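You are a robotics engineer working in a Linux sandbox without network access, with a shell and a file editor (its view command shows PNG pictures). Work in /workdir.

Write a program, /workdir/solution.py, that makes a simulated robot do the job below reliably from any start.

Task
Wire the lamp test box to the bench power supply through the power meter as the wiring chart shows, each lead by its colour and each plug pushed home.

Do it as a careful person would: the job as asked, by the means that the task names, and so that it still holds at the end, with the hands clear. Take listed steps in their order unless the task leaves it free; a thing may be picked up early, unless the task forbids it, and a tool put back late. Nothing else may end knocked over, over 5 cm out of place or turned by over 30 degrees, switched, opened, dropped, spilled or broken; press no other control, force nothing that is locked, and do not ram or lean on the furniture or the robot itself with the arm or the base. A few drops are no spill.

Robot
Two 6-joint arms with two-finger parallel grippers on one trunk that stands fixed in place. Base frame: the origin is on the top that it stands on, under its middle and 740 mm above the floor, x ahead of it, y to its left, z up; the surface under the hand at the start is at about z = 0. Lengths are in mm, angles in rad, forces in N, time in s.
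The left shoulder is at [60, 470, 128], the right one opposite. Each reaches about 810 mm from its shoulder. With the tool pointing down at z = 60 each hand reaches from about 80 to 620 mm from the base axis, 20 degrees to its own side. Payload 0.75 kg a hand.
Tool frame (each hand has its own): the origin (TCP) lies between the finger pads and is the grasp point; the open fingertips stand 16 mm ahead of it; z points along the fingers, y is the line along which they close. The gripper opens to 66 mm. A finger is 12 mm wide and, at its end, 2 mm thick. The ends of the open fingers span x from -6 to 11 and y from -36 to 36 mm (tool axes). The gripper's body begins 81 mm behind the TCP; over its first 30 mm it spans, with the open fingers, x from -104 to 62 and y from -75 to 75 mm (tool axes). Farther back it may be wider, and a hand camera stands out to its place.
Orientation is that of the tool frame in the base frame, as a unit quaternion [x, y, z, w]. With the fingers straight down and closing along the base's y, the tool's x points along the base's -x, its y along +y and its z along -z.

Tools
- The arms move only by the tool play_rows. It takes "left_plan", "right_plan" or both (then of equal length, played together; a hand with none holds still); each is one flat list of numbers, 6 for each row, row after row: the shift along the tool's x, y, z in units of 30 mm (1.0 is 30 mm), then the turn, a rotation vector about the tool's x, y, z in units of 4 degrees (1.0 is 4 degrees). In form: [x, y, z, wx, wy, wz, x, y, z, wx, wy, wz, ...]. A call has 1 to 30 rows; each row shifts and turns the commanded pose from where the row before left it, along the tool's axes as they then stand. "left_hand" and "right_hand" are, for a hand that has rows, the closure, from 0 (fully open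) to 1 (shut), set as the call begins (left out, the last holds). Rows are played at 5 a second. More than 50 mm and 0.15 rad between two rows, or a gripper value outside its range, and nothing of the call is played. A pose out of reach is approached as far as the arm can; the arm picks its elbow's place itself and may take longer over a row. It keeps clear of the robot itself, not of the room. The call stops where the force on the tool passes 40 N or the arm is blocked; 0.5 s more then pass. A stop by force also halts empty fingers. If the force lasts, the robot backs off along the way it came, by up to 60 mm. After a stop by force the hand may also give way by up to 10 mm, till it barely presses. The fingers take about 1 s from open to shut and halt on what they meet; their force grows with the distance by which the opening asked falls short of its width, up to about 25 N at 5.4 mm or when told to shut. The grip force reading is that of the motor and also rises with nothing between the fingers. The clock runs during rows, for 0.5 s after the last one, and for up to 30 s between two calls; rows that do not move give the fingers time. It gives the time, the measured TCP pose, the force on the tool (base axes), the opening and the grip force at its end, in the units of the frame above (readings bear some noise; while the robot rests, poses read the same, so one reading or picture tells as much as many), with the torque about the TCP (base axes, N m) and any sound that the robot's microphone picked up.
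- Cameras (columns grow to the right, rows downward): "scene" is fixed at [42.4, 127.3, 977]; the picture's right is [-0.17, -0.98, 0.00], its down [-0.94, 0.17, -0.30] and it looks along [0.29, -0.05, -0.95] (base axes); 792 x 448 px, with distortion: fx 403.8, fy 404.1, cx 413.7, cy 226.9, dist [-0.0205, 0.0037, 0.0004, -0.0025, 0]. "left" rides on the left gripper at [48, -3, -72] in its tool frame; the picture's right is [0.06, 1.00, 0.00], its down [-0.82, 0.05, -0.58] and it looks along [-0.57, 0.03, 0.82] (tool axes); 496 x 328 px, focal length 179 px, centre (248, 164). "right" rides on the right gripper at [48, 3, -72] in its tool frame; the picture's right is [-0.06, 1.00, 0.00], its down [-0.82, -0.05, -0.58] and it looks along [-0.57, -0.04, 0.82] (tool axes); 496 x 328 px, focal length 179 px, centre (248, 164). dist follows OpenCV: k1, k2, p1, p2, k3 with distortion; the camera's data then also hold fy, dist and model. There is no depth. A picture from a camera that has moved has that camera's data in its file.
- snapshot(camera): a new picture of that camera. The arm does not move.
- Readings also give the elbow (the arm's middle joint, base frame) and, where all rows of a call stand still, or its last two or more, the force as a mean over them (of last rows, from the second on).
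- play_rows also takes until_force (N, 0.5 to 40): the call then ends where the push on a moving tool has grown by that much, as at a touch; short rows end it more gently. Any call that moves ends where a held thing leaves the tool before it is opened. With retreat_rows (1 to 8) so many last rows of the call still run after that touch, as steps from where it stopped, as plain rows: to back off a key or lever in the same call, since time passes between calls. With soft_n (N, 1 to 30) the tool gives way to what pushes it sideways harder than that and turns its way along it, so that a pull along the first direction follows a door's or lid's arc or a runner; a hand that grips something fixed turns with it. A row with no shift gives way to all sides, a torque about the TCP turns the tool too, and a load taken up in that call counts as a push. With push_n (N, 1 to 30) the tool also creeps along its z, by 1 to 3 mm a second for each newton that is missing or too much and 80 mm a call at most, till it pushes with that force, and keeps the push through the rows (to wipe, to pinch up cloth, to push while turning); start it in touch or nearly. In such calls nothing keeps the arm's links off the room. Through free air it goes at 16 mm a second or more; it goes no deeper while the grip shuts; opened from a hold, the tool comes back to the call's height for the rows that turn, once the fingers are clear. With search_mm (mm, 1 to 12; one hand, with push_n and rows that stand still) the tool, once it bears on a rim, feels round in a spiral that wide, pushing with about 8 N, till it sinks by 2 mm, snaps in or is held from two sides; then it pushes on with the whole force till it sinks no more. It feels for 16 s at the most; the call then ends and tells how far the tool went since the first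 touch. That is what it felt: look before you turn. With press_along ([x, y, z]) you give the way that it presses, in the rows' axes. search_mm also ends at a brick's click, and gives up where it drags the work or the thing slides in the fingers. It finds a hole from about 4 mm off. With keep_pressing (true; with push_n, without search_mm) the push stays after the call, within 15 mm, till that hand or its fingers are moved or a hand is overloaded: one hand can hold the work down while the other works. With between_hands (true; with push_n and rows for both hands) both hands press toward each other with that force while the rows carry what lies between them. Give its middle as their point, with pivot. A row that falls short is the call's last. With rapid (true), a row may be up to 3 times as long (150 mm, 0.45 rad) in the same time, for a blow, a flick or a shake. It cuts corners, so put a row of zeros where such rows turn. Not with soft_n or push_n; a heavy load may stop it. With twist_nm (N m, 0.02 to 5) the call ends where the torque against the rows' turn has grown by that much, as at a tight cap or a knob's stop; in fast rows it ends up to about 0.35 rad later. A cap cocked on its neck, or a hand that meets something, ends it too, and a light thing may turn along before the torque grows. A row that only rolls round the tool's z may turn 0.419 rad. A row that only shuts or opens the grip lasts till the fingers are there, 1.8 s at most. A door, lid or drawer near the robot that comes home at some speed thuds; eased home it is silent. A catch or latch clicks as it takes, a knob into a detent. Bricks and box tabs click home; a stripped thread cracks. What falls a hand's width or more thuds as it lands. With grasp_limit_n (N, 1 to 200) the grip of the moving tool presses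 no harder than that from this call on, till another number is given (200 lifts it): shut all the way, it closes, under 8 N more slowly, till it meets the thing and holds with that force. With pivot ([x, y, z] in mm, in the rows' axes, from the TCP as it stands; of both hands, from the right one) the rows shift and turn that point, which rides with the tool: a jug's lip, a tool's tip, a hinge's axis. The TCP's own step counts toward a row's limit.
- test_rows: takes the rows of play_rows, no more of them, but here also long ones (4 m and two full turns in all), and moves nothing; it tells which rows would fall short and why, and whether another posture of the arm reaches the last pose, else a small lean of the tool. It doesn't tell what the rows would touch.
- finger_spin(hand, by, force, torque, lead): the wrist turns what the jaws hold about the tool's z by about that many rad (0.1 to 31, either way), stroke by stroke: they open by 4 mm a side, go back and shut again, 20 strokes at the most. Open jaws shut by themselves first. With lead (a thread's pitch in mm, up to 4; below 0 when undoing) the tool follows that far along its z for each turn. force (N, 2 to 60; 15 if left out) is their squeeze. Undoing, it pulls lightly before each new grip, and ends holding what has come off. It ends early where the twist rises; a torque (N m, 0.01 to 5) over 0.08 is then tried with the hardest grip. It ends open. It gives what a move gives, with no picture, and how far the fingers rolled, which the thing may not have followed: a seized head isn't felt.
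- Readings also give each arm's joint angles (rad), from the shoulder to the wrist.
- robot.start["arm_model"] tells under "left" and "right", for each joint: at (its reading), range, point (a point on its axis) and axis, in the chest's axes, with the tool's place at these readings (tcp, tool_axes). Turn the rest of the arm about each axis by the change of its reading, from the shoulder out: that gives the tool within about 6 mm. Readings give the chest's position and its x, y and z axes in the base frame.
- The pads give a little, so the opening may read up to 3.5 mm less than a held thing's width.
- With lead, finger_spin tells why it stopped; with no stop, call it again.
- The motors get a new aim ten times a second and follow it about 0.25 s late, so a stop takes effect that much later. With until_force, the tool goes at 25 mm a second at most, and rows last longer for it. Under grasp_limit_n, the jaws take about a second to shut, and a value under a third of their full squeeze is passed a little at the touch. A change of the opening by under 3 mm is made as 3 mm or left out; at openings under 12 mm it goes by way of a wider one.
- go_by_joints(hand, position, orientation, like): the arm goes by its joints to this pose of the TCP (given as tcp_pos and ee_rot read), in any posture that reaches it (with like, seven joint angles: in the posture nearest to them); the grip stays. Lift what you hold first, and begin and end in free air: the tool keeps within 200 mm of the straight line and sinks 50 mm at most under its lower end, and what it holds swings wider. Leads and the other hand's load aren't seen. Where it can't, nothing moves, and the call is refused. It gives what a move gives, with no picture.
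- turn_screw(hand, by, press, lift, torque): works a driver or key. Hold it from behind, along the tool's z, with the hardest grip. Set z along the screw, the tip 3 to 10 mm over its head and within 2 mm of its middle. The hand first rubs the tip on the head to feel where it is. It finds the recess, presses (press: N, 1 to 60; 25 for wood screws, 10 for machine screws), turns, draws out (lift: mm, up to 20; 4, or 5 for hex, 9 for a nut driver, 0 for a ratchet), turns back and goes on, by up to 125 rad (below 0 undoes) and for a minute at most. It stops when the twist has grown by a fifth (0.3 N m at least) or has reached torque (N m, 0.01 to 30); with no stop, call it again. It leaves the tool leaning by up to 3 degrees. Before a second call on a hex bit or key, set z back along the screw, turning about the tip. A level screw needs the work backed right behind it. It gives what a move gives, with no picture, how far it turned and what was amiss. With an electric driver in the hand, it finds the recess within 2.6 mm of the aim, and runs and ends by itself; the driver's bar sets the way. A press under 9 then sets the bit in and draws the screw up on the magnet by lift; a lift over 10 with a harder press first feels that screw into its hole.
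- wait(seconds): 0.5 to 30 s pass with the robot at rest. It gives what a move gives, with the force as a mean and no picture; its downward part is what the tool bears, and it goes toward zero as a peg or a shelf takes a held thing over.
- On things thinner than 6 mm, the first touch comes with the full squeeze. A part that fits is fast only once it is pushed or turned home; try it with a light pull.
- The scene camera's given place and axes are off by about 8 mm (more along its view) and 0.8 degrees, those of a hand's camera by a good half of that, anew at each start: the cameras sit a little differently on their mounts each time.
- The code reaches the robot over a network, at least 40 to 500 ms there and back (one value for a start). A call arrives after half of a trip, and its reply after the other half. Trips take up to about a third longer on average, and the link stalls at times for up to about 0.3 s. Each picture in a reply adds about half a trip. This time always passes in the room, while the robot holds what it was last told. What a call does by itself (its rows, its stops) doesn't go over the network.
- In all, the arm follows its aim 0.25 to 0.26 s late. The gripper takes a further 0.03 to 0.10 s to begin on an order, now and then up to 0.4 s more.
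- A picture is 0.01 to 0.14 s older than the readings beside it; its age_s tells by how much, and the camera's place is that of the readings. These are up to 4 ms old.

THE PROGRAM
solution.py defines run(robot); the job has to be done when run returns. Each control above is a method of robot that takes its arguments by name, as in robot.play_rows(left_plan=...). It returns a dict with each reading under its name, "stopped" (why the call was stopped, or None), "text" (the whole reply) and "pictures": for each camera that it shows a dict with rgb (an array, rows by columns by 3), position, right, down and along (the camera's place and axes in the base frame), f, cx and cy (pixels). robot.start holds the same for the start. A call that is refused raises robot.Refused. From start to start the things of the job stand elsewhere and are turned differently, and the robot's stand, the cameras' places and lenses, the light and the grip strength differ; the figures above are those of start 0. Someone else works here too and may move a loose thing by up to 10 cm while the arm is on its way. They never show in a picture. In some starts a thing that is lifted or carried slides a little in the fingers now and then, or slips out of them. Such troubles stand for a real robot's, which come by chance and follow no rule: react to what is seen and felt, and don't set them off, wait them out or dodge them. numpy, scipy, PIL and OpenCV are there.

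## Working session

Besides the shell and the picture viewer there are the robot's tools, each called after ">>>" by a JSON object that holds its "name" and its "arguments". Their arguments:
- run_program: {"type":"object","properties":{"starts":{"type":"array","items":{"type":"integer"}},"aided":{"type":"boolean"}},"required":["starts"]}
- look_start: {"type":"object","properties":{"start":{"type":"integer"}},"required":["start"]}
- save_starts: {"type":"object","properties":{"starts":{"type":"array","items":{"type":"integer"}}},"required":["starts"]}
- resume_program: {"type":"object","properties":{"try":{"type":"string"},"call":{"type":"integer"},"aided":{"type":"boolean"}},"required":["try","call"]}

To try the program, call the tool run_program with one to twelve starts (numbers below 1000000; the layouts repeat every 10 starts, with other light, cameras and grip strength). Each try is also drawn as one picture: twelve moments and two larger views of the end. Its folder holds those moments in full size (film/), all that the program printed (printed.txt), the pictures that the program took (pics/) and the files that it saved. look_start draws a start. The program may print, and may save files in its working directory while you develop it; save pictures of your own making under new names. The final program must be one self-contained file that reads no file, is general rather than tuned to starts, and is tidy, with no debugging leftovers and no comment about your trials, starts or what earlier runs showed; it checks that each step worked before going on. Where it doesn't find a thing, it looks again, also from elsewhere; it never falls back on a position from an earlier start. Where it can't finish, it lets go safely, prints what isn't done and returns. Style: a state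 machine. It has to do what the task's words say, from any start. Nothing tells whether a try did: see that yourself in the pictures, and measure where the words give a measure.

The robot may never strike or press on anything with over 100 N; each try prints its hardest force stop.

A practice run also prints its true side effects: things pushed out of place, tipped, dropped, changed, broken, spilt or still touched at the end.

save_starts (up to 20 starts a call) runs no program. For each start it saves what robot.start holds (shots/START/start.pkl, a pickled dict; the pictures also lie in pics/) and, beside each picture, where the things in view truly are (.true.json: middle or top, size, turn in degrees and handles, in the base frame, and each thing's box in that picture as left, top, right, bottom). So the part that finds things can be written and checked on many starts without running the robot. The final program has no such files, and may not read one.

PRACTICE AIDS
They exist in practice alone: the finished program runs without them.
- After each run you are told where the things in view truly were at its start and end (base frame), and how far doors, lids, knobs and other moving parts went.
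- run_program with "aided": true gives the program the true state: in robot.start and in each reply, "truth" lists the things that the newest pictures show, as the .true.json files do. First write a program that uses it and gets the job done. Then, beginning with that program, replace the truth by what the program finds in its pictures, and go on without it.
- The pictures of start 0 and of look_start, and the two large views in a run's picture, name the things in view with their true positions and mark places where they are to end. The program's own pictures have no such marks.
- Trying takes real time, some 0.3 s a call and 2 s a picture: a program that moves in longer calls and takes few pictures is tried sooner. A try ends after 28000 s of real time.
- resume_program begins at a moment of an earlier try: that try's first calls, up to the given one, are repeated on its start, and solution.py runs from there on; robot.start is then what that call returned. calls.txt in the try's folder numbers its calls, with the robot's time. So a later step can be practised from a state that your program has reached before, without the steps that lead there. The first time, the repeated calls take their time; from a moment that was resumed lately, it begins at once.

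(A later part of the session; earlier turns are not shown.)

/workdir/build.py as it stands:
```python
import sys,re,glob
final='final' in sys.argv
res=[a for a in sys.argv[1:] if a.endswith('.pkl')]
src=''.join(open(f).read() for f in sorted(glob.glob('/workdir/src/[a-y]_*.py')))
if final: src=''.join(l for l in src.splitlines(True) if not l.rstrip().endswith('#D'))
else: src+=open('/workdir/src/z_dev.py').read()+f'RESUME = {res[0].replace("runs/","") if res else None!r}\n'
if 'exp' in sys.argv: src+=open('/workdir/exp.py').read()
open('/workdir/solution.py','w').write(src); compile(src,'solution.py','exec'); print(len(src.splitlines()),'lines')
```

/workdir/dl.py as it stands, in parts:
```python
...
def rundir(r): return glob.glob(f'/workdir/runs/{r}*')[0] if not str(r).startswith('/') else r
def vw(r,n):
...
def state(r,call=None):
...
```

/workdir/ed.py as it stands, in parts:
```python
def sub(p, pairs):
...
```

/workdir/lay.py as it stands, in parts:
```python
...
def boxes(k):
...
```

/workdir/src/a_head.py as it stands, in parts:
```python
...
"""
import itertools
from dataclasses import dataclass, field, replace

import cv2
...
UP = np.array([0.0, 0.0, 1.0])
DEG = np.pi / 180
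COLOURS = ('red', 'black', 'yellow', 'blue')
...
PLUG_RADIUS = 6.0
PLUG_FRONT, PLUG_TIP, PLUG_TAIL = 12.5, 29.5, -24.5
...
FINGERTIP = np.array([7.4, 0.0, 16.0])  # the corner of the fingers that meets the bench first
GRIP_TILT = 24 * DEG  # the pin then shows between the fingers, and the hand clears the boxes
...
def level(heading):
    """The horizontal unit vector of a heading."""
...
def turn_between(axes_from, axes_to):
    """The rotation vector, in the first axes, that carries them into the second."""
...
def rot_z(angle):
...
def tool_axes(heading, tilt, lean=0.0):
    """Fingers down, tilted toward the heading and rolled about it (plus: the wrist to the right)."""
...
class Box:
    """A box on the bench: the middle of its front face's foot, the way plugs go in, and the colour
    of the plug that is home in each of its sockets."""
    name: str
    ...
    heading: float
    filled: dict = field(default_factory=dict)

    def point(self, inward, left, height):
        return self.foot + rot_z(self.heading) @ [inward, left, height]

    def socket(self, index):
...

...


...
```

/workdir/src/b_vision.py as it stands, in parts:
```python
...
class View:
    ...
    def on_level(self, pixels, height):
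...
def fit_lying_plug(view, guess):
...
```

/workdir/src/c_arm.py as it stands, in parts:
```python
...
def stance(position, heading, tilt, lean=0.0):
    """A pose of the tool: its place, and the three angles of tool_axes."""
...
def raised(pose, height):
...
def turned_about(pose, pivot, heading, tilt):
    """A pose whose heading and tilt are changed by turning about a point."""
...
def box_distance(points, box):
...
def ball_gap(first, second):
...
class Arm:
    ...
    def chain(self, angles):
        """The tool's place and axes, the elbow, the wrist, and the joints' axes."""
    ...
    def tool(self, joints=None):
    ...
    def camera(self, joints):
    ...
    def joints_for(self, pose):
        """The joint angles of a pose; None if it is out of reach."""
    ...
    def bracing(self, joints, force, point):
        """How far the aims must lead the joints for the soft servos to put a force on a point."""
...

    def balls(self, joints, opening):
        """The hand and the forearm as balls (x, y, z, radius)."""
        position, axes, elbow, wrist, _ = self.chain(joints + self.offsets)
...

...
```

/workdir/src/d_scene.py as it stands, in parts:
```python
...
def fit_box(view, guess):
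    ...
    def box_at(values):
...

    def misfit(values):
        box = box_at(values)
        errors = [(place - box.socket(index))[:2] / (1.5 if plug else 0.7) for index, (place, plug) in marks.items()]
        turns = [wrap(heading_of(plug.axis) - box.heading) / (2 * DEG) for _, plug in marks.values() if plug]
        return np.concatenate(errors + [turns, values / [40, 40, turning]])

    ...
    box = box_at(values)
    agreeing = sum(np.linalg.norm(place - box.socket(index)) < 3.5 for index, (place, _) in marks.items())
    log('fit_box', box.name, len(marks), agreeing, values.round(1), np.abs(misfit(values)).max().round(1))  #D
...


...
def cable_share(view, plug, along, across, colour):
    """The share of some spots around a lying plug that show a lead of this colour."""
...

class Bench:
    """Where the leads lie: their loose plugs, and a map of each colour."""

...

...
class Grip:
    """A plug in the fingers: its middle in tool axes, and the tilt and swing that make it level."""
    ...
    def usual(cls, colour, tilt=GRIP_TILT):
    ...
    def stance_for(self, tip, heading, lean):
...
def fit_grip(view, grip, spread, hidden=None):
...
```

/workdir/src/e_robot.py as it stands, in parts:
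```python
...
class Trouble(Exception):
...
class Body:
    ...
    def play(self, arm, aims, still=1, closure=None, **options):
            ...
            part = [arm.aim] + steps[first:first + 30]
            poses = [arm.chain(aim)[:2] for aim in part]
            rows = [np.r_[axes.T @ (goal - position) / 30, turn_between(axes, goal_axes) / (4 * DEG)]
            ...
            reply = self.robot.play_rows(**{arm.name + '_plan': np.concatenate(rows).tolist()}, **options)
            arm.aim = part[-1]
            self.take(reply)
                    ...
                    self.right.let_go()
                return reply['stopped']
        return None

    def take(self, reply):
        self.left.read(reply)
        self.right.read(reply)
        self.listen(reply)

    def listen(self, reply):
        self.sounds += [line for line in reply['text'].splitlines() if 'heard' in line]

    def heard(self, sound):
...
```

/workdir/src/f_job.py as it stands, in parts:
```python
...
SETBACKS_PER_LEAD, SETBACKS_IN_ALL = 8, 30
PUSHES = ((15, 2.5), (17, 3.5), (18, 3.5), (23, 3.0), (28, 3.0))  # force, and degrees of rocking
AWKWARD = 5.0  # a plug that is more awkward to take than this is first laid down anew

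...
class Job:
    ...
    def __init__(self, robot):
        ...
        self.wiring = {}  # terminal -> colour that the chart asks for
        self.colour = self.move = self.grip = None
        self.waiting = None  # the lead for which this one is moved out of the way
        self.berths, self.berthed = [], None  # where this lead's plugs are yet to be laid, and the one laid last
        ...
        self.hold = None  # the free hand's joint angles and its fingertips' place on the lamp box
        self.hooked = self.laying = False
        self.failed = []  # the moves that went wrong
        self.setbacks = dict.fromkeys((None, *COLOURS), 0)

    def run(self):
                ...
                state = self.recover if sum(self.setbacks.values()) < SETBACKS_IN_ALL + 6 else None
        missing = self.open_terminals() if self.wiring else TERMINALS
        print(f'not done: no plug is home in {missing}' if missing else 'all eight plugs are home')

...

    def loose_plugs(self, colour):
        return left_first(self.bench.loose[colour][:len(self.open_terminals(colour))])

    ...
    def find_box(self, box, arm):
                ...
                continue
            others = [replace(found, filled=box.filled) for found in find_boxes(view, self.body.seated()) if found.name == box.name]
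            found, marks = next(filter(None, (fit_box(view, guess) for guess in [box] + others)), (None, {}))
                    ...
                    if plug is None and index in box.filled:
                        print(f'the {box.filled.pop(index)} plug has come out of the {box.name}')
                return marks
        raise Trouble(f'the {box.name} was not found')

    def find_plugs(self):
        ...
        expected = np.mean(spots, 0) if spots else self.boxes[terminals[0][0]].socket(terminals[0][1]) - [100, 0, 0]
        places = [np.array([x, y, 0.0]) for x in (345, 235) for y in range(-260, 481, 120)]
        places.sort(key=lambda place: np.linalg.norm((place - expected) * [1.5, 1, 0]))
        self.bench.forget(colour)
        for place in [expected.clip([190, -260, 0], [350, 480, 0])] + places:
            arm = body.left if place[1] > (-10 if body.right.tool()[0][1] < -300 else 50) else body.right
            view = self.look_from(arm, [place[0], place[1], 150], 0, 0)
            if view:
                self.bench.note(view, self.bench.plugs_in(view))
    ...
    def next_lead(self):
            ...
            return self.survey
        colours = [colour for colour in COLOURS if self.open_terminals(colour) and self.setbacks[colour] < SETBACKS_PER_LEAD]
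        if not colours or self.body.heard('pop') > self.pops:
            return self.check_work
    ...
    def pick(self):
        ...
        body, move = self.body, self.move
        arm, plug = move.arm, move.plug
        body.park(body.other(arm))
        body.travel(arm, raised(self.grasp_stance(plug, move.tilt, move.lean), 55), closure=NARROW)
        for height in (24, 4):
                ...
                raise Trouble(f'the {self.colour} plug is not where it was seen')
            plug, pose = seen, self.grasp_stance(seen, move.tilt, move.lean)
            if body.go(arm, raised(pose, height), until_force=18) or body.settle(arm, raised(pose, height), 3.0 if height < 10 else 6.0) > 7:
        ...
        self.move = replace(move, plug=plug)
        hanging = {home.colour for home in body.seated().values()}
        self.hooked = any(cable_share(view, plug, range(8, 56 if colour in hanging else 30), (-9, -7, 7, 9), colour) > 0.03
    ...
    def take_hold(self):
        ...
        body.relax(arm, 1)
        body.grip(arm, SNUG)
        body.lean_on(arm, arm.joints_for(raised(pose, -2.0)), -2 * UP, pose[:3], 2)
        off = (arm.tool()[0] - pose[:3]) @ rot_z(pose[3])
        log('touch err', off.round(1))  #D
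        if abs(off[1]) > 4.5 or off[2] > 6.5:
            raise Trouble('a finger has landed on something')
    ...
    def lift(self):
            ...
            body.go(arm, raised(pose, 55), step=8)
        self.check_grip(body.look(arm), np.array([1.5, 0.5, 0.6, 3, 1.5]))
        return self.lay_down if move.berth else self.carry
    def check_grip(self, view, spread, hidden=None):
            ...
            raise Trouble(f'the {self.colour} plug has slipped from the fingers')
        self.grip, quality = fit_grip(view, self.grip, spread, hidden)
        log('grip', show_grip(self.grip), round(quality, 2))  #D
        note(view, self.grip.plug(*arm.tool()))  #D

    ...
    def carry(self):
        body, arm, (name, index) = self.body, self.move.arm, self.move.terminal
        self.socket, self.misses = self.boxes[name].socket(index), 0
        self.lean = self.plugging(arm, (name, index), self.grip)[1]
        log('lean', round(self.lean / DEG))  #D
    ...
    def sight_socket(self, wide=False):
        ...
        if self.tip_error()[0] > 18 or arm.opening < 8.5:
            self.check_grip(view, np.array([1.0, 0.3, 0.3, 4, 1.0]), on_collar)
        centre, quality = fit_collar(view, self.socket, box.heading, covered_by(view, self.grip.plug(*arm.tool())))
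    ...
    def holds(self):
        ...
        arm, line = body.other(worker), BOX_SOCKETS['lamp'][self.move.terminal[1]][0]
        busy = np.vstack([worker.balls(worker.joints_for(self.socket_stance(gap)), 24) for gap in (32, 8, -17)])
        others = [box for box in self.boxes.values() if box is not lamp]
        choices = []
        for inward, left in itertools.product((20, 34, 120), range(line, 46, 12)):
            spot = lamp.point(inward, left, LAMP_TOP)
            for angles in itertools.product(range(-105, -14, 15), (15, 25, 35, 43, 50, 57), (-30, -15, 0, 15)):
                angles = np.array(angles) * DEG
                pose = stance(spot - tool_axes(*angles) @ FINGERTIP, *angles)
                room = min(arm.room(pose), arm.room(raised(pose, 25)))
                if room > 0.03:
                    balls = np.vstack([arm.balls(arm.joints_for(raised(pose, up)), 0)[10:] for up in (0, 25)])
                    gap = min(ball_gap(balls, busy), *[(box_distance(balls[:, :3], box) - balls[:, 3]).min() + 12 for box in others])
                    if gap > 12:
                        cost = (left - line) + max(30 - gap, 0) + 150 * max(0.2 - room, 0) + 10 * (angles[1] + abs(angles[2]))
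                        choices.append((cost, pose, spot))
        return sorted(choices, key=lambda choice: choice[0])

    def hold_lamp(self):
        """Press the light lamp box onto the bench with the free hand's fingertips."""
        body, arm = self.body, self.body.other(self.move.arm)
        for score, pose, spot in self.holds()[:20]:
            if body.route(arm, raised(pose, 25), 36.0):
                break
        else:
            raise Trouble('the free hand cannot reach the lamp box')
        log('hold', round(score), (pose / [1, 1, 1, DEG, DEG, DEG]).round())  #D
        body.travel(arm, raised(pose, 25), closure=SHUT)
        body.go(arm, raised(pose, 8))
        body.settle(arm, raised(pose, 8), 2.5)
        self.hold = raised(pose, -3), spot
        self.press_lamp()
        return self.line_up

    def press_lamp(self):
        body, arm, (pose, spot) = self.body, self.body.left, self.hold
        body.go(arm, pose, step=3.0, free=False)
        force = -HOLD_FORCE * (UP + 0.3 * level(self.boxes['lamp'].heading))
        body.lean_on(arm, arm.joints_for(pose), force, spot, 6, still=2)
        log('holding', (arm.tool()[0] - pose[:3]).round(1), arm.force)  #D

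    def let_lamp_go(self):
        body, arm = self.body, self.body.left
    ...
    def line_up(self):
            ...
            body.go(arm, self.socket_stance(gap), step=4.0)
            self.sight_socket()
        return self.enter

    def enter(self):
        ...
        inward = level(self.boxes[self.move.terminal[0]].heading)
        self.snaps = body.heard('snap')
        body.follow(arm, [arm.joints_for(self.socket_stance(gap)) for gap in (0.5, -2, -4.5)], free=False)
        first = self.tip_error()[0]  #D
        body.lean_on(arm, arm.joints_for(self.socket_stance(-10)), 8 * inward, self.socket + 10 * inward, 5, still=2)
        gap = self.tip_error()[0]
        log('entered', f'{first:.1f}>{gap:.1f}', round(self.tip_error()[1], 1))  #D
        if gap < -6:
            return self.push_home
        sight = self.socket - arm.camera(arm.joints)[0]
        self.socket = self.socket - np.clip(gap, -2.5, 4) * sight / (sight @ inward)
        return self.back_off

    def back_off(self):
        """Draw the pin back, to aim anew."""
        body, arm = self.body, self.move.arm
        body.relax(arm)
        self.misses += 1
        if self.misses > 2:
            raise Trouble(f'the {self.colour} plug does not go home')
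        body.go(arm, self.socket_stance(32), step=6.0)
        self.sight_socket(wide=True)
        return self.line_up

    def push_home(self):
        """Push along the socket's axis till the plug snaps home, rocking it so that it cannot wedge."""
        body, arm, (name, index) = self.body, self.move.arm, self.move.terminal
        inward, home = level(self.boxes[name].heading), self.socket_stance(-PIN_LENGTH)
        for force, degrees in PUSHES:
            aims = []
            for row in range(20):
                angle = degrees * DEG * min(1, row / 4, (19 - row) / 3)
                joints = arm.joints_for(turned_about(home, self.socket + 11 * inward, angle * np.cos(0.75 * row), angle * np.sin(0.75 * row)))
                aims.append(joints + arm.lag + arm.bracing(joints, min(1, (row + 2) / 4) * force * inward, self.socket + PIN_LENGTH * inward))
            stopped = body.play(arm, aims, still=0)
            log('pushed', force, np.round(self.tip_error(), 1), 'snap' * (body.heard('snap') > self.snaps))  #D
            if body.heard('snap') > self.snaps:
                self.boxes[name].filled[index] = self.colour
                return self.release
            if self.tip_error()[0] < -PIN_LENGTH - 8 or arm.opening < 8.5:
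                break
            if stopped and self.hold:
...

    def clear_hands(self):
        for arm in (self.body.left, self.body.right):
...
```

```bash
cd /workdir && cp -r src tmp/src_ctx5a && python - <<'E'
from ed import sub
sub('a_head.py',[("import itertools\n","import itertools\nimport re\n"),
('''    """A box on the bench: the middle of its front face's foot, the way plugs go in, and the colour
    of the plug that is home in each of its sockets."""''','''    """A box on the bench: the middle of its front face's foot, the way plugs go in, the colour of
    the plug that stands in each of its sockets, and the sockets whose plug is not yet home."""'''),
("    filled: dict = field(default_factory=dict)\n","    filled: dict = field(default_factory=dict)\n    ajar: set = field(default_factory=set)\n")])
sub('d_scene.py',[
('''    def misfit(values):
        box = box_at(values)
        errors = [(place - box.socket(index))[:2] / (1.5 if plug else 0.7) for index, (place, plug) in marks.items()]
''','''    def offset(box, index):
        place, plug = marks[index]
        return ((place - box.socket(index)) @ rot_z(box.heading))[:2] * [0.2 if plug and index in box.ajar else 1, 1]

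    def misfit(values):
        box = box_at(values)
        errors = [offset(box, index) / (1.5 if plug else 0.7) for index, (_, plug) in marks.items()]
'''),
("sum(np.linalg.norm(place - box.socket(index)) < 3.5 for index, (place, _) in marks.items())","sum(np.linalg.norm(offset(box, index)) < 3.5 for index in marks)"),
('''class Bench:
''','''def finger_places(view, plug):
    """How far to the left and to the right of a plug's axis a fingertip finds bare bench. Where
    something touches the plug, the fingertip is to go into the seam."""
    places = []
    for side in (1, -1):
        taken = (across for across in np.arange(8.0, 19.0) if
                 sum(cable_share(view, plug, range(-10, 7, 2), (side * across,), colour) for colour in COLOURS) > 0.3)
        places.append((PLUG_RADIUS + next(taken, 19.0)) / 2)
    return places


class Bench:
''')])
sub('c_arm.py',[('''    def balls(self, joints, opening):
''','''    def rows(self, aims):
        """The plan that carries the commanded pose from the present aim through these."""
        poses = [self.chain(aim)[:2] for aim in [self.aim, *aims]]
        rows = [np.r_[axes.T @ (goal - position) / 30, turn_between(axes, goal_axes) / (4 * DEG)]
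                for (position, axes), (goal, goal_axes) in zip(poses, poses[1:])]
        return {self.name + '_plan': np.concatenate(rows).tolist()}

    def balls(self, joints, opening):
''')])
sub('e_robot.py',[(("            poses = [arm.chain(aim)[:2] for aim in part]","            arm.aim = part[-1]"),"            reply = self.robot.play_rows(**arm.rows(part[1:]), **options)\n"),
('''                return reply['stopped']
        return None
''','''                return reply['stopped']
            short = re.search(r'out of reach.*?row (\\d+)', reply['text'])
            if short:
                arm.aim = part[min(int(short[1]), len(part)) - 1]
                return 'a pose is out of reach'
        return None

    def can_play(self, arm, aims):
        """Whether the robot, which keeps its arms apart by its own rule, would follow these aims."""
        return 'fall short' not in self.robot.test_rows(**arm.rows(aims))['text']
''')])
sub('f_job.py',[
("PUSHES = ((15, 2.5), (17, 3.5), (18, 3.5), (23, 3.0), (28, 3.0))  # force, and degrees of rocking\n",
 "PUSH_FORCE, PUSHES = 15.0, ((0, 2.5), (2, 3.5), (4, 3.5))  # for each push the force added, and the degrees of rocking\nHELD_DEPTH = 11.0  # a pin that is farther in stays there when it is let go\n"),
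("        self.hooked = self.laying = False\n","        self.barred = []  # the hand's angles in the holds that left the other hand no way\n        self.hooked = self.laying = False\n"),
("        missing = self.open_terminals() if self.wiring else TERMINALS\n","        missing = self.open_terminals() + self.ajar_terminals() if self.wiring else TERMINALS\n"),
('''    def loose_plugs(self, colour):
''','''    def ajar_terminals(self):
        return [(box.name, index) for box in self.boxes.values() for index in box.ajar]

    def loose_plugs(self, colour):
'''),
("replace(found, filled=box.filled) for","replace(found, filled=box.filled, ajar=box.ajar) for"),
("""plug has come out of the {box.name}')
""","""plug has come out of the {box.name}')
                        box.ajar.discard(index)
"""),
("for x in (345, 235) for y","for x in (345, 235, 135) for y"),
("expected.clip([190, -260, 0]","expected.clip([150, -260, 0]"),
("""            view = self.look_from(arm, [place[0], place[1], 150], 0, 0)
""","""            view = self.look_from(arm, [max(place[0], 215), place[1], 150], 0, min(place[0] - 215, 0) / 4)
"""),
("""        colours = [colour for colour in COLOURS if self.open_terminals(colour) and self.setbacks[colour] < SETBACKS_PER_LEAD]
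        if not colours or""","""        for terminal in self.ajar_terminals():
            if self.setbacks[self.wiring[terminal]] < SETBACKS_PER_LEAD:
                self.colour = self.wiring[terminal]
                arm = min(self.pluggers(terminal).items(), key=lambda pair: pair[1])[0]
                self.move = Move(arm, self.boxes[terminal[0]].plug(terminal[1]), GRIP_TILT, 0.0, 0.0, terminal)
                return self.retake
        colours = [colour for colour in COLOURS if self.open_terminals(colour) and self.setbacks[colour] < SETBACKS_PER_LEAD]
        if not colours or"""),
(("            plug, pose = seen, self.grasp_stance(seen, move.tilt, move.lean)","        hanging = {home"),
'''            plug, (left, right) = seen, finger_places(view, seen)
            pose = self.grasp_stance(plug, move.tilt, move.lean) + np.r_[np.cross(UP, plug.axis) * (left - right) / 2, 0, 0, 0]
            if body.go(arm, raised(pose, height), until_force=18, closure=1 - (left + right - 2) / 66 if height > 10 else None) or \\
                    body.settle(arm, raised(pose, height), 6.0 if height > 10 else min(left, right) / 4) > 7:
                raise Trouble('something lies in the way of the fingers')
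            log('fingers', left, right)  #D
        self.move, self.landing = replace(move, plug=plug), pose
'''),
("""        arm, plug = move.arm, move.plug
        pose = self.grasp_stance(plug, move.tilt, move.lean)
        body.go(arm, raised(pose, 6 *""","""        arm, plug, pose = move.arm, move.plug, self.landing
        body.go(arm, raised(pose, 6 *"""),
("        body.grip(arm, SNUG)\n","        if arm.opening > 18:\n            body.grip(arm, SNUG)\n"),
("if abs(off[1]) > 4.5 or off[2] > 6.5:","if abs(off[1]) > 6.5 or off[2] > 6.5:"),
("        self.colour = self.move = self.grip = None\n","        self.colour = self.move = self.landing = self.grip = None\n"),
("np.array([1.5, 0.5, 0.6, 3, 1.5]))","np.array([1.5, 0.5, 0.6, 8, 1.5]))"),
("np.array([1.0, 0.3, 0.3, 4, 1.0])","np.array([1.2, 0.3, 0.4, 6, 1.0])"),
("""        self.grip, quality = fit_grip(view, self.grip, spread, hidden)
        log('grip', show_grip(self.grip), round(quality, 2))  #D
""","""        fits = [fit_grip(view, self.grip, spread, hidden)]
        if fits[0][1] < 3:
            fits.append(fit_grip(view, self.grip, spread * [3, 1, 4, 2, 1], hidden))
        self.grip = max(fits, key=lambda fit: fit[1])[0]
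        log('grip', show_grip(self.grip), [round(fit[1], 1) for fit in fits])  #D
"""),
("        self.socket, self.misses = self.boxes[name].socket(index), 0\n","        self.socket, self.misses, self.barred = self.boxes[name].socket(index), 0, []\n"),
(("        busy = np.vstack([worker.balls","    def let_lamp_go"),
'''        busy = np.vstack([worker.balls(worker.joints_for(self.socket_stance(gap)), 24) for gap in (32, 8, -17)])
        aimed = np.vstack([worker.balls(aim, 11) for aim in self.push_aims()])
        others = [box for box in self.boxes.values() if box is not lamp]
        choices = []
        for inward, left in itertools.product((20, 34, 120), range(line, 46, 12)):
            spot = lamp.point(inward, left, LAMP_TOP)
            for angles in itertools.product(range(-105, -14, 15), (15, 25, 35, 43, 50, 57), (-30, -15, 0, 15)):
                angles = np.array(angles) * DEG
                pose = stance(spot - tool_axes(*angles) @ FINGERTIP, *angles)
                room = min(arm.room(pose), arm.room(raised(pose, 25)))
                if room > 0.03 and all(np.abs(angles - barred).max() > 20 * DEG for barred in self.barred):
                    balls = np.vstack([arm.balls(arm.joints_for(raised(pose, up)), 0)[10:] for up in (0, 25)])
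                    gap = min(ball_gap(balls, busy), *[(box_distance(balls[:, :3], box) - balls[:, 3]).min() + 12 for box in others])
                    if gap > 12:
                        joints = arm.joints_for(pose)
                        overlap = -ball_gap(arm.balls(joints + arm.bracing(joints, self.holding_force(), spot), 0), aimed)
                        cost = (left - line) + max(30 - gap, 0) + 0.6 * max(overlap - 8, 0)
                        choices.append((cost + 150 * max(0.2 - room, 0) + 10 * (angles[1] + abs(angles[2])), pose, spot))
        return [choice[1:] for choice in sorted(choices, key=lambda choice: choice[0])]

    def holding_force(self):
        return -HOLD_FORCE * (UP + 0.3 * level(self.boxes['lamp'].heading))

    def push_aims(self):
        """Where the plugging arm will be aimed as the pin goes in."""
        arm, inward = self.move.arm, level(self.boxes[self.move.terminal[0]].heading)
        steps = [(arm.joints_for(self.socket_stance(gap)), force) for gap, force in ((0, 0), (-10, 8), (-17, 14), (-17, 19))]
        return [joints + arm.lag + arm.bracing(joints, force * inward, self.socket) for joints, force in steps]

    def hold_lamp(self):
        """Press the light lamp box onto the bench with the free hand's fingertips."""
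        body, arm = self.body, self.body.other(self.move.arm)
        for pose, spot in self.holds()[:20]:
            if body.route(arm, raised(pose, 25), 36.0):
                break
        else:
            raise Trouble('the free hand cannot reach the lamp box')
        log('hold', (pose / [1, 1, 1, DEG, DEG, DEG]).round())  #D
        body.travel(arm, raised(pose, 25), closure=SHUT)
        body.go(arm, raised(pose, 8))
        body.settle(arm, raised(pose, 8), 2.5)
        self.hold = raised(pose, -3), spot
        self.press_lamp()
        if not body.can_play(self.move.arm, self.push_aims()):
            return self.shift_hold
        return self.push_home if self.tip_error()[0] < 0 else self.line_up

    def shift_hold(self):
        """The holding hand stands in the other's way: lift it, to set it down elsewhere."""
        log('NOTE hold barred')  #D
        self.barred.append(self.hold[0][3:])
        self.body.relax(self.move.arm)
        self.let_lamp_go()
        if self.tip_error()[0] > 0:
            self.body.go(self.move.arm, self.socket_stance(32), step=6.0)
        return self.hold_lamp

    def press_lamp(self):
        body, arm, (pose, spot) = self.body, self.body.left, self.hold
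        body.go(arm, pose, step=3.0, free=False)
        body.lean_on(arm, arm.joints_for(pose), self.holding_force(), spot, 6, still=2)
        log('holding', (arm.tool()[0] - pose[:3]).round(1), arm.force)  #D

'''),
("""            self.sight_socket()
        return self.enter
""","""            self.sight_socket()
        return self.shift_hold if self.hold and not body.can_play(arm, self.push_aims()) else self.enter
"""),
(("        self.snaps = body.heard('snap')\n        body.follow(","    def clear_hands"),
'''        self.snaps = body.heard('snap')
        body.follow(arm, [arm.joints_for(self.socket_stance(gap)) for gap in (0.5, -2, -4.5)], free=False)
        first = self.tip_error()[0]  #D
        body.lean_on(arm, arm.joints_for(self.socket_stance(-10)), 8 * inward, self.socket + 10 * inward, 5, still=2)
        if -6.5 < self.tip_error()[0] < -2.5:
            log('NOTE wiggles', round(self.tip_error()[0], 1))  #D
            self.rock(12, 9, 2.0)
        gap = self.tip_error()[0]
        log('entered', f'{first:.1f}>{gap:.1f}', round(self.tip_error()[1], 1))  #D
        if gap < -6.5:
            return self.push_home
        sight = self.socket - arm.camera(arm.joints)[0]
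        self.socket = self.socket - np.clip(gap, -2.5, 4) * sight / (sight @ inward)
        return self.back_off

    def back_off(self):
        """Draw the pin back, to aim anew."""
        self.misses += 1
        if self.misses > 2:
            raise Trouble(f'the {self.colour} plug does not go in')
        if not self.draw_back():
            raise Trouble(f'the {self.colour} plug sticks half way')
        self.sight_socket(wide=True)
        return self.line_up

    def draw_back(self):
        """Take the pin out of the socket, unless the socket holds it: the box would come along."""
        body, arm = self.body, self.move.arm
        gap, inward = self.tip_error()[0], level(self.boxes[self.move.terminal[0]].heading)
        body.relax(arm)
        if gap < -HELD_DEPTH:
            return False
        if gap < -5:
            body.go(arm, self.socket_stance(gap + 16), step=4.0, free=False, still=2)
            log('drawn', round(arm.force @ inward, 1), round(self.tip_error()[0] - gap, 1))  #D
            if arm.force @ inward > 10.5:
                body.relax(arm)
                return False
        body.go(arm, self.socket_stance(32), step=6.0)
        return True

    def rock(self, depth, force, degrees):
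        """Push along the socket's axis, and rock the plug so that it cannot wedge. Gives why the robot stopped."""
        arm, inward = self.move.arm, level(self.boxes[self.move.terminal[0]].heading)
        pose, aims = self.socket_stance(-depth), []
        for row in range(20):
            angle = degrees * DEG * min(1, row / 4, (19 - row) / 3)
            joints = arm.joints_for(turned_about(pose, self.socket + (depth - 6) * inward, angle * np.cos(0.75 * row), angle * np.sin(0.75 * row)))
            aims.append(joints + arm.lag + arm.bracing(joints, min(1, (row + 2) / 4) * force * inward, self.socket + depth * inward))
        return self.body.play(arm, aims, still=0)

    def push_home(self):
        """Push till the plug snaps home. A box that gives way is followed till it stands."""
        body, arm, (name, index) = self.body, self.move.arm, self.move.terminal
        box, pushes, given = self.boxes[name], list(PUSHES), 0.0
        while pushes and given < 110 and arm.opening > 8.5:
            force = PUSH_FORCE + pushes[0][0] + 2 * min(self.setbacks[self.colour], 4)
            stopped = self.rock(PIN_LENGTH, force, pushes[0][1])
            inward, left, _ = (self.grip.plug(*arm.tool()).tip - self.socket) @ rot_z(box.heading)
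            log('pushed', round(force), np.round([inward, left], 1), 'snap' * (body.heard('snap') > self.snaps))  #D
            snapped = body.heard('snap') > self.snaps
            if inward > PIN_LENGTH + 5:
                shift = inward - (PIN_LENGTH + 2 if snapped else 14)
                self.socket = self.socket + rot_z(box.heading) @ [shift, left, 0]
                box.heading -= 0.45 * DEG * left
                box.foot, given = box.foot + self.socket - box.socket(index), given + shift
            elif inward > PIN_LENGTH and len(pushes) < len(PUSHES):
                pushes.clear()  # the plug has slid back in the fingers, which now bear on the panel
            else:
                pushes.pop(0)
            if snapped:
                box.filled[index] = self.colour
                box.ajar.discard(index)
                return self.release
            if stopped and self.hold:
                if 'reach' in stopped:
                    return self.shift_hold
                self.press_lamp()
        if self.tip_error()[0] < -HELD_DEPTH or index in box.ajar:
            raise Trouble(f'the {self.colour} plug does not go home')
        return self.back_off

    def release(self):
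        body, arm = self.body, self.move.arm
        body.relax(arm)
        self.grip = None
        body.grip(arm, 0.7)
        pose = arm.pose()
        pose[:3] -= 40 * arm.tool()[1][:, 2]
        body.go(arm, pose, step=8)
        self.let_lamp_go()
        return self.next_lead

    # Setbacks and the end

    def recover(self):
        """Back away from what went wrong. A plug that is still in the hand is laid down, or left in the socket that holds it."""
        body, move = self.body, self.move
        self.berths = []
        if move:
            arm = move.arm
            self.failed.append(move)
            if self.grip and 8 < arm.opening < 14 and not self.laying:
                self.laying = True
                if self.socket is not None and self.tip_error()[0] < 25:
                    box, index = self.boxes[move.terminal[0]], move.terminal[1]
                    if index in box.ajar or not self.draw_back():
                        box.filled[index], self.laying = self.colour, False
                        box.ajar.add(index)
                        return self.release
                body.relax(arm)
                self.let_lamp_go()
                return self.lay_down
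            body.relax(arm)
            self.grip, self.laying = None, False
            body.grip(arm, NARROW)
            self.let_lamp_go()
        for arm in (body.left, body.right):
            body.rise(arm, 90 - arm.tool()[0][2])
        return self.next_lead

    def retake(self):
        """Take a plug that stands in its socket but is not home."""
        body, arm, (name, index) = self.body, self.move.arm, self.move.terminal
        box, self.grip = self.boxes[name], None
        nose, plug = self.find_box(box, arm).get(index, (None, None))
        if index not in box.ajar:
            return self.next_lead
        if plug is None:
            raise Trouble(f'the {self.colour} plug does not show in its socket')
        grip, inward = Grip.usual(self.colour), level(box.heading)
        self.lean = self.plugging(arm, (name, index), grip)[1]
        pose = grip.stance_for(nose + PIN_LENGTH * inward - UP, box.heading, self.lean)
        log('NOTE retake', round((box.socket(index) - nose) @ inward, 1))  #D
        back = np.r_[tool_axes(*pose[3:])[:, 2], 0, 0, 0]
        body.travel(arm, pose - 45 * back, closure=NARROW)
        body.go(arm, pose - 20 * back, step=6.0)
        if body.go(arm, pose, step=5.0, until_force=18) or body.settle(arm, pose, 2.0) > 5:
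            raise Trouble('something is in the way of the fingers')
        body.grip(arm, SHUT)
        if not 8.5 < arm.opening < 13:
            raise Trouble(f'the fingers did not close on the {self.colour} plug alone')
        position, axes = arm.tool()
        self.grip = replace(grip, middle=(nose - PLUG_FRONT * inward - position) @ axes * [1, 0, 1])
        self.socket, self.snaps, self.barred = box.socket(index), body.heard('snap'), []
        return self.hold_lamp if name == 'lamp' else self.push_home

    def check_work(self):
        """See that every plug still stands in its socket. After a pop, one that stands out is not home."""
        body, wanted = self.body, len(self.open_terminals())
        popped, self.pops = body.heard('pop') > self.pops, body.heard('pop')
        standing_out = {}
        for box in self.boxes.values():
            if box.filled:
                for index, (place, plug) in self.find_box(box, body.right if box.name == 'lamp' else body.left).items():
                    if plug and index not in box.ajar:
                        standing_out[box.name, index] = (box.socket(index) - place) @ level(box.heading)
        log('standing out', np.round(list(standing_out.values()), 1), len(body.seated()))  #D
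        terminal = max(standing_out, key=standing_out.get, default=None)
        if popped and len(self.open_terminals()) == wanted and terminal and standing_out[terminal] > 2:
            self.boxes[terminal[0]].ajar.add(terminal[1])
        left = self.open_terminals() + self.ajar_terminals()
        return self.next_lead if any(self.setbacks[self.wiring[terminal]] < SETBACKS_PER_LEAD for terminal in left) else self.clear_hands

''')])
E
python build.py
python - <<'E'
import sys; sys.path.insert(0,'/workdir')
from dl import *
import time
j=state('025_start26',361)
for b in j.boxes.values(): b.ajar=set()
B=j.body
for y in range(-260,481,120):
    arm=B.left if y>-10 else B.right
    for x in (135,):
        ok=[l for l in (0,10,20,30) if arm.room(p:=stance([215,y,150],0,-20*DEG,-arm.side*l*DEG))>0 and B.gap(arm,arm.joints_for(p),66,alone=True)>5]
        print(y,arm.name,ok,end='; ')
v=vw('025_start26',117); a=v.arm
for t in (0,-20):
    p=stance([215,100,150],0,t*DEG); pos,ax=a.camera(a.joints_for(p)); v.position,v.axes=pos,ax
    print(t,[v.on_level(np.array([248,r]),6).round() for r in (0,100,164)])
for r,n in (('025_start32',110),('025_start32',109),('025_start32',138),('025_start28',83),('025_start29',183),('025_start29',184)):
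    v=vw(r,n); jj=state(r,int([l for l in open(rundir(r)+'/log.txt') if f'v{n:03d}' in l][0].split()[1])); p=fit_lying_plug(v,jj.move.plug); print(r,n,finger_places(v,p),round(p.match,2))
j=state('025_start32',58); j.barred=[]; t=time.time(); H=j.holds(); print(time.time()-t,[(h[0]/[1,1,1,DEG,DEG,DEG]).round() for h in H[:4]])
E
```

```text
2059 lines
-260 right [0, 10, 20, 30]; -140 right [0, 10, 20, 30]; -20 right [0, 10, 20, 30]; 100 left [0, 10, 20, 30]; 220 left [0, 10, 20, 30]; 340 left [0, 10, 20, 30]; 460 left [0, 10, 20, 30]; 0 [array([155.,  99.,   6.]), array([239., 104.,   6.]), array([330., 110.,   6.])]
-20 [array([94., 99.,  6.]), array([189., 104.,   6.]), array([265., 109.,   6.])]
025_start32 110 [7.0, 12.5] 0.85
025_start32 109 [7.0, 12.5] 0.89
025_start32 138 [7.0, 12.5] 0.86
025_start28 83 [12.5, 12.5] 1.01
025_start29 183 [12.5, 7.0] 0.65
025_start29 184 [12.5, 7.0] 0.61
0.5450224876403809 [array([524., -91., 103., -30.,  43., -30.]), array([525., -79., 103., -30.,  43., -30.]), array([432., -78., 103., -75.,  43., -30.]), array([432., -90., 103., -75.,  43., -30.])]
```

```bash
cd /workdir && ls && python build.py && wc -l solution.py src/*.py
```

```text
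__pycache__
an1.py
an2.py
an3.py
an4.py
an5.py
an6.py
an7.py
build.py
crop.py
devlib.py
dl.py
ed.py
exp.py
fake.py
ge.py
jumps.py
lay.py
log.txt
mont.py
nm.py
pics
runs
shots
sm.py
solution.py
src
start0
t1.py
t10.py
t11.py
t12.py
t13.py
t14.py
t15.py
t2.py
t20.py
t21.py
t22.py
t23.py
t24.py
t25.py
t26.py
t27.py
t28.py
t29.py
t3.py
t4.py
t5.py
t6.py
t7.py
t8.py
t9.py
tmp
2059 lines
  2059 solution.py
   137 src/a_head.py
   381 src/b_vision.py
   163 src/c_arm.py
   288 src/d_scene.py
   181 src/e_robot.py
   842 src/f_job.py
    66 src/z_dev.py
  4117 total
```

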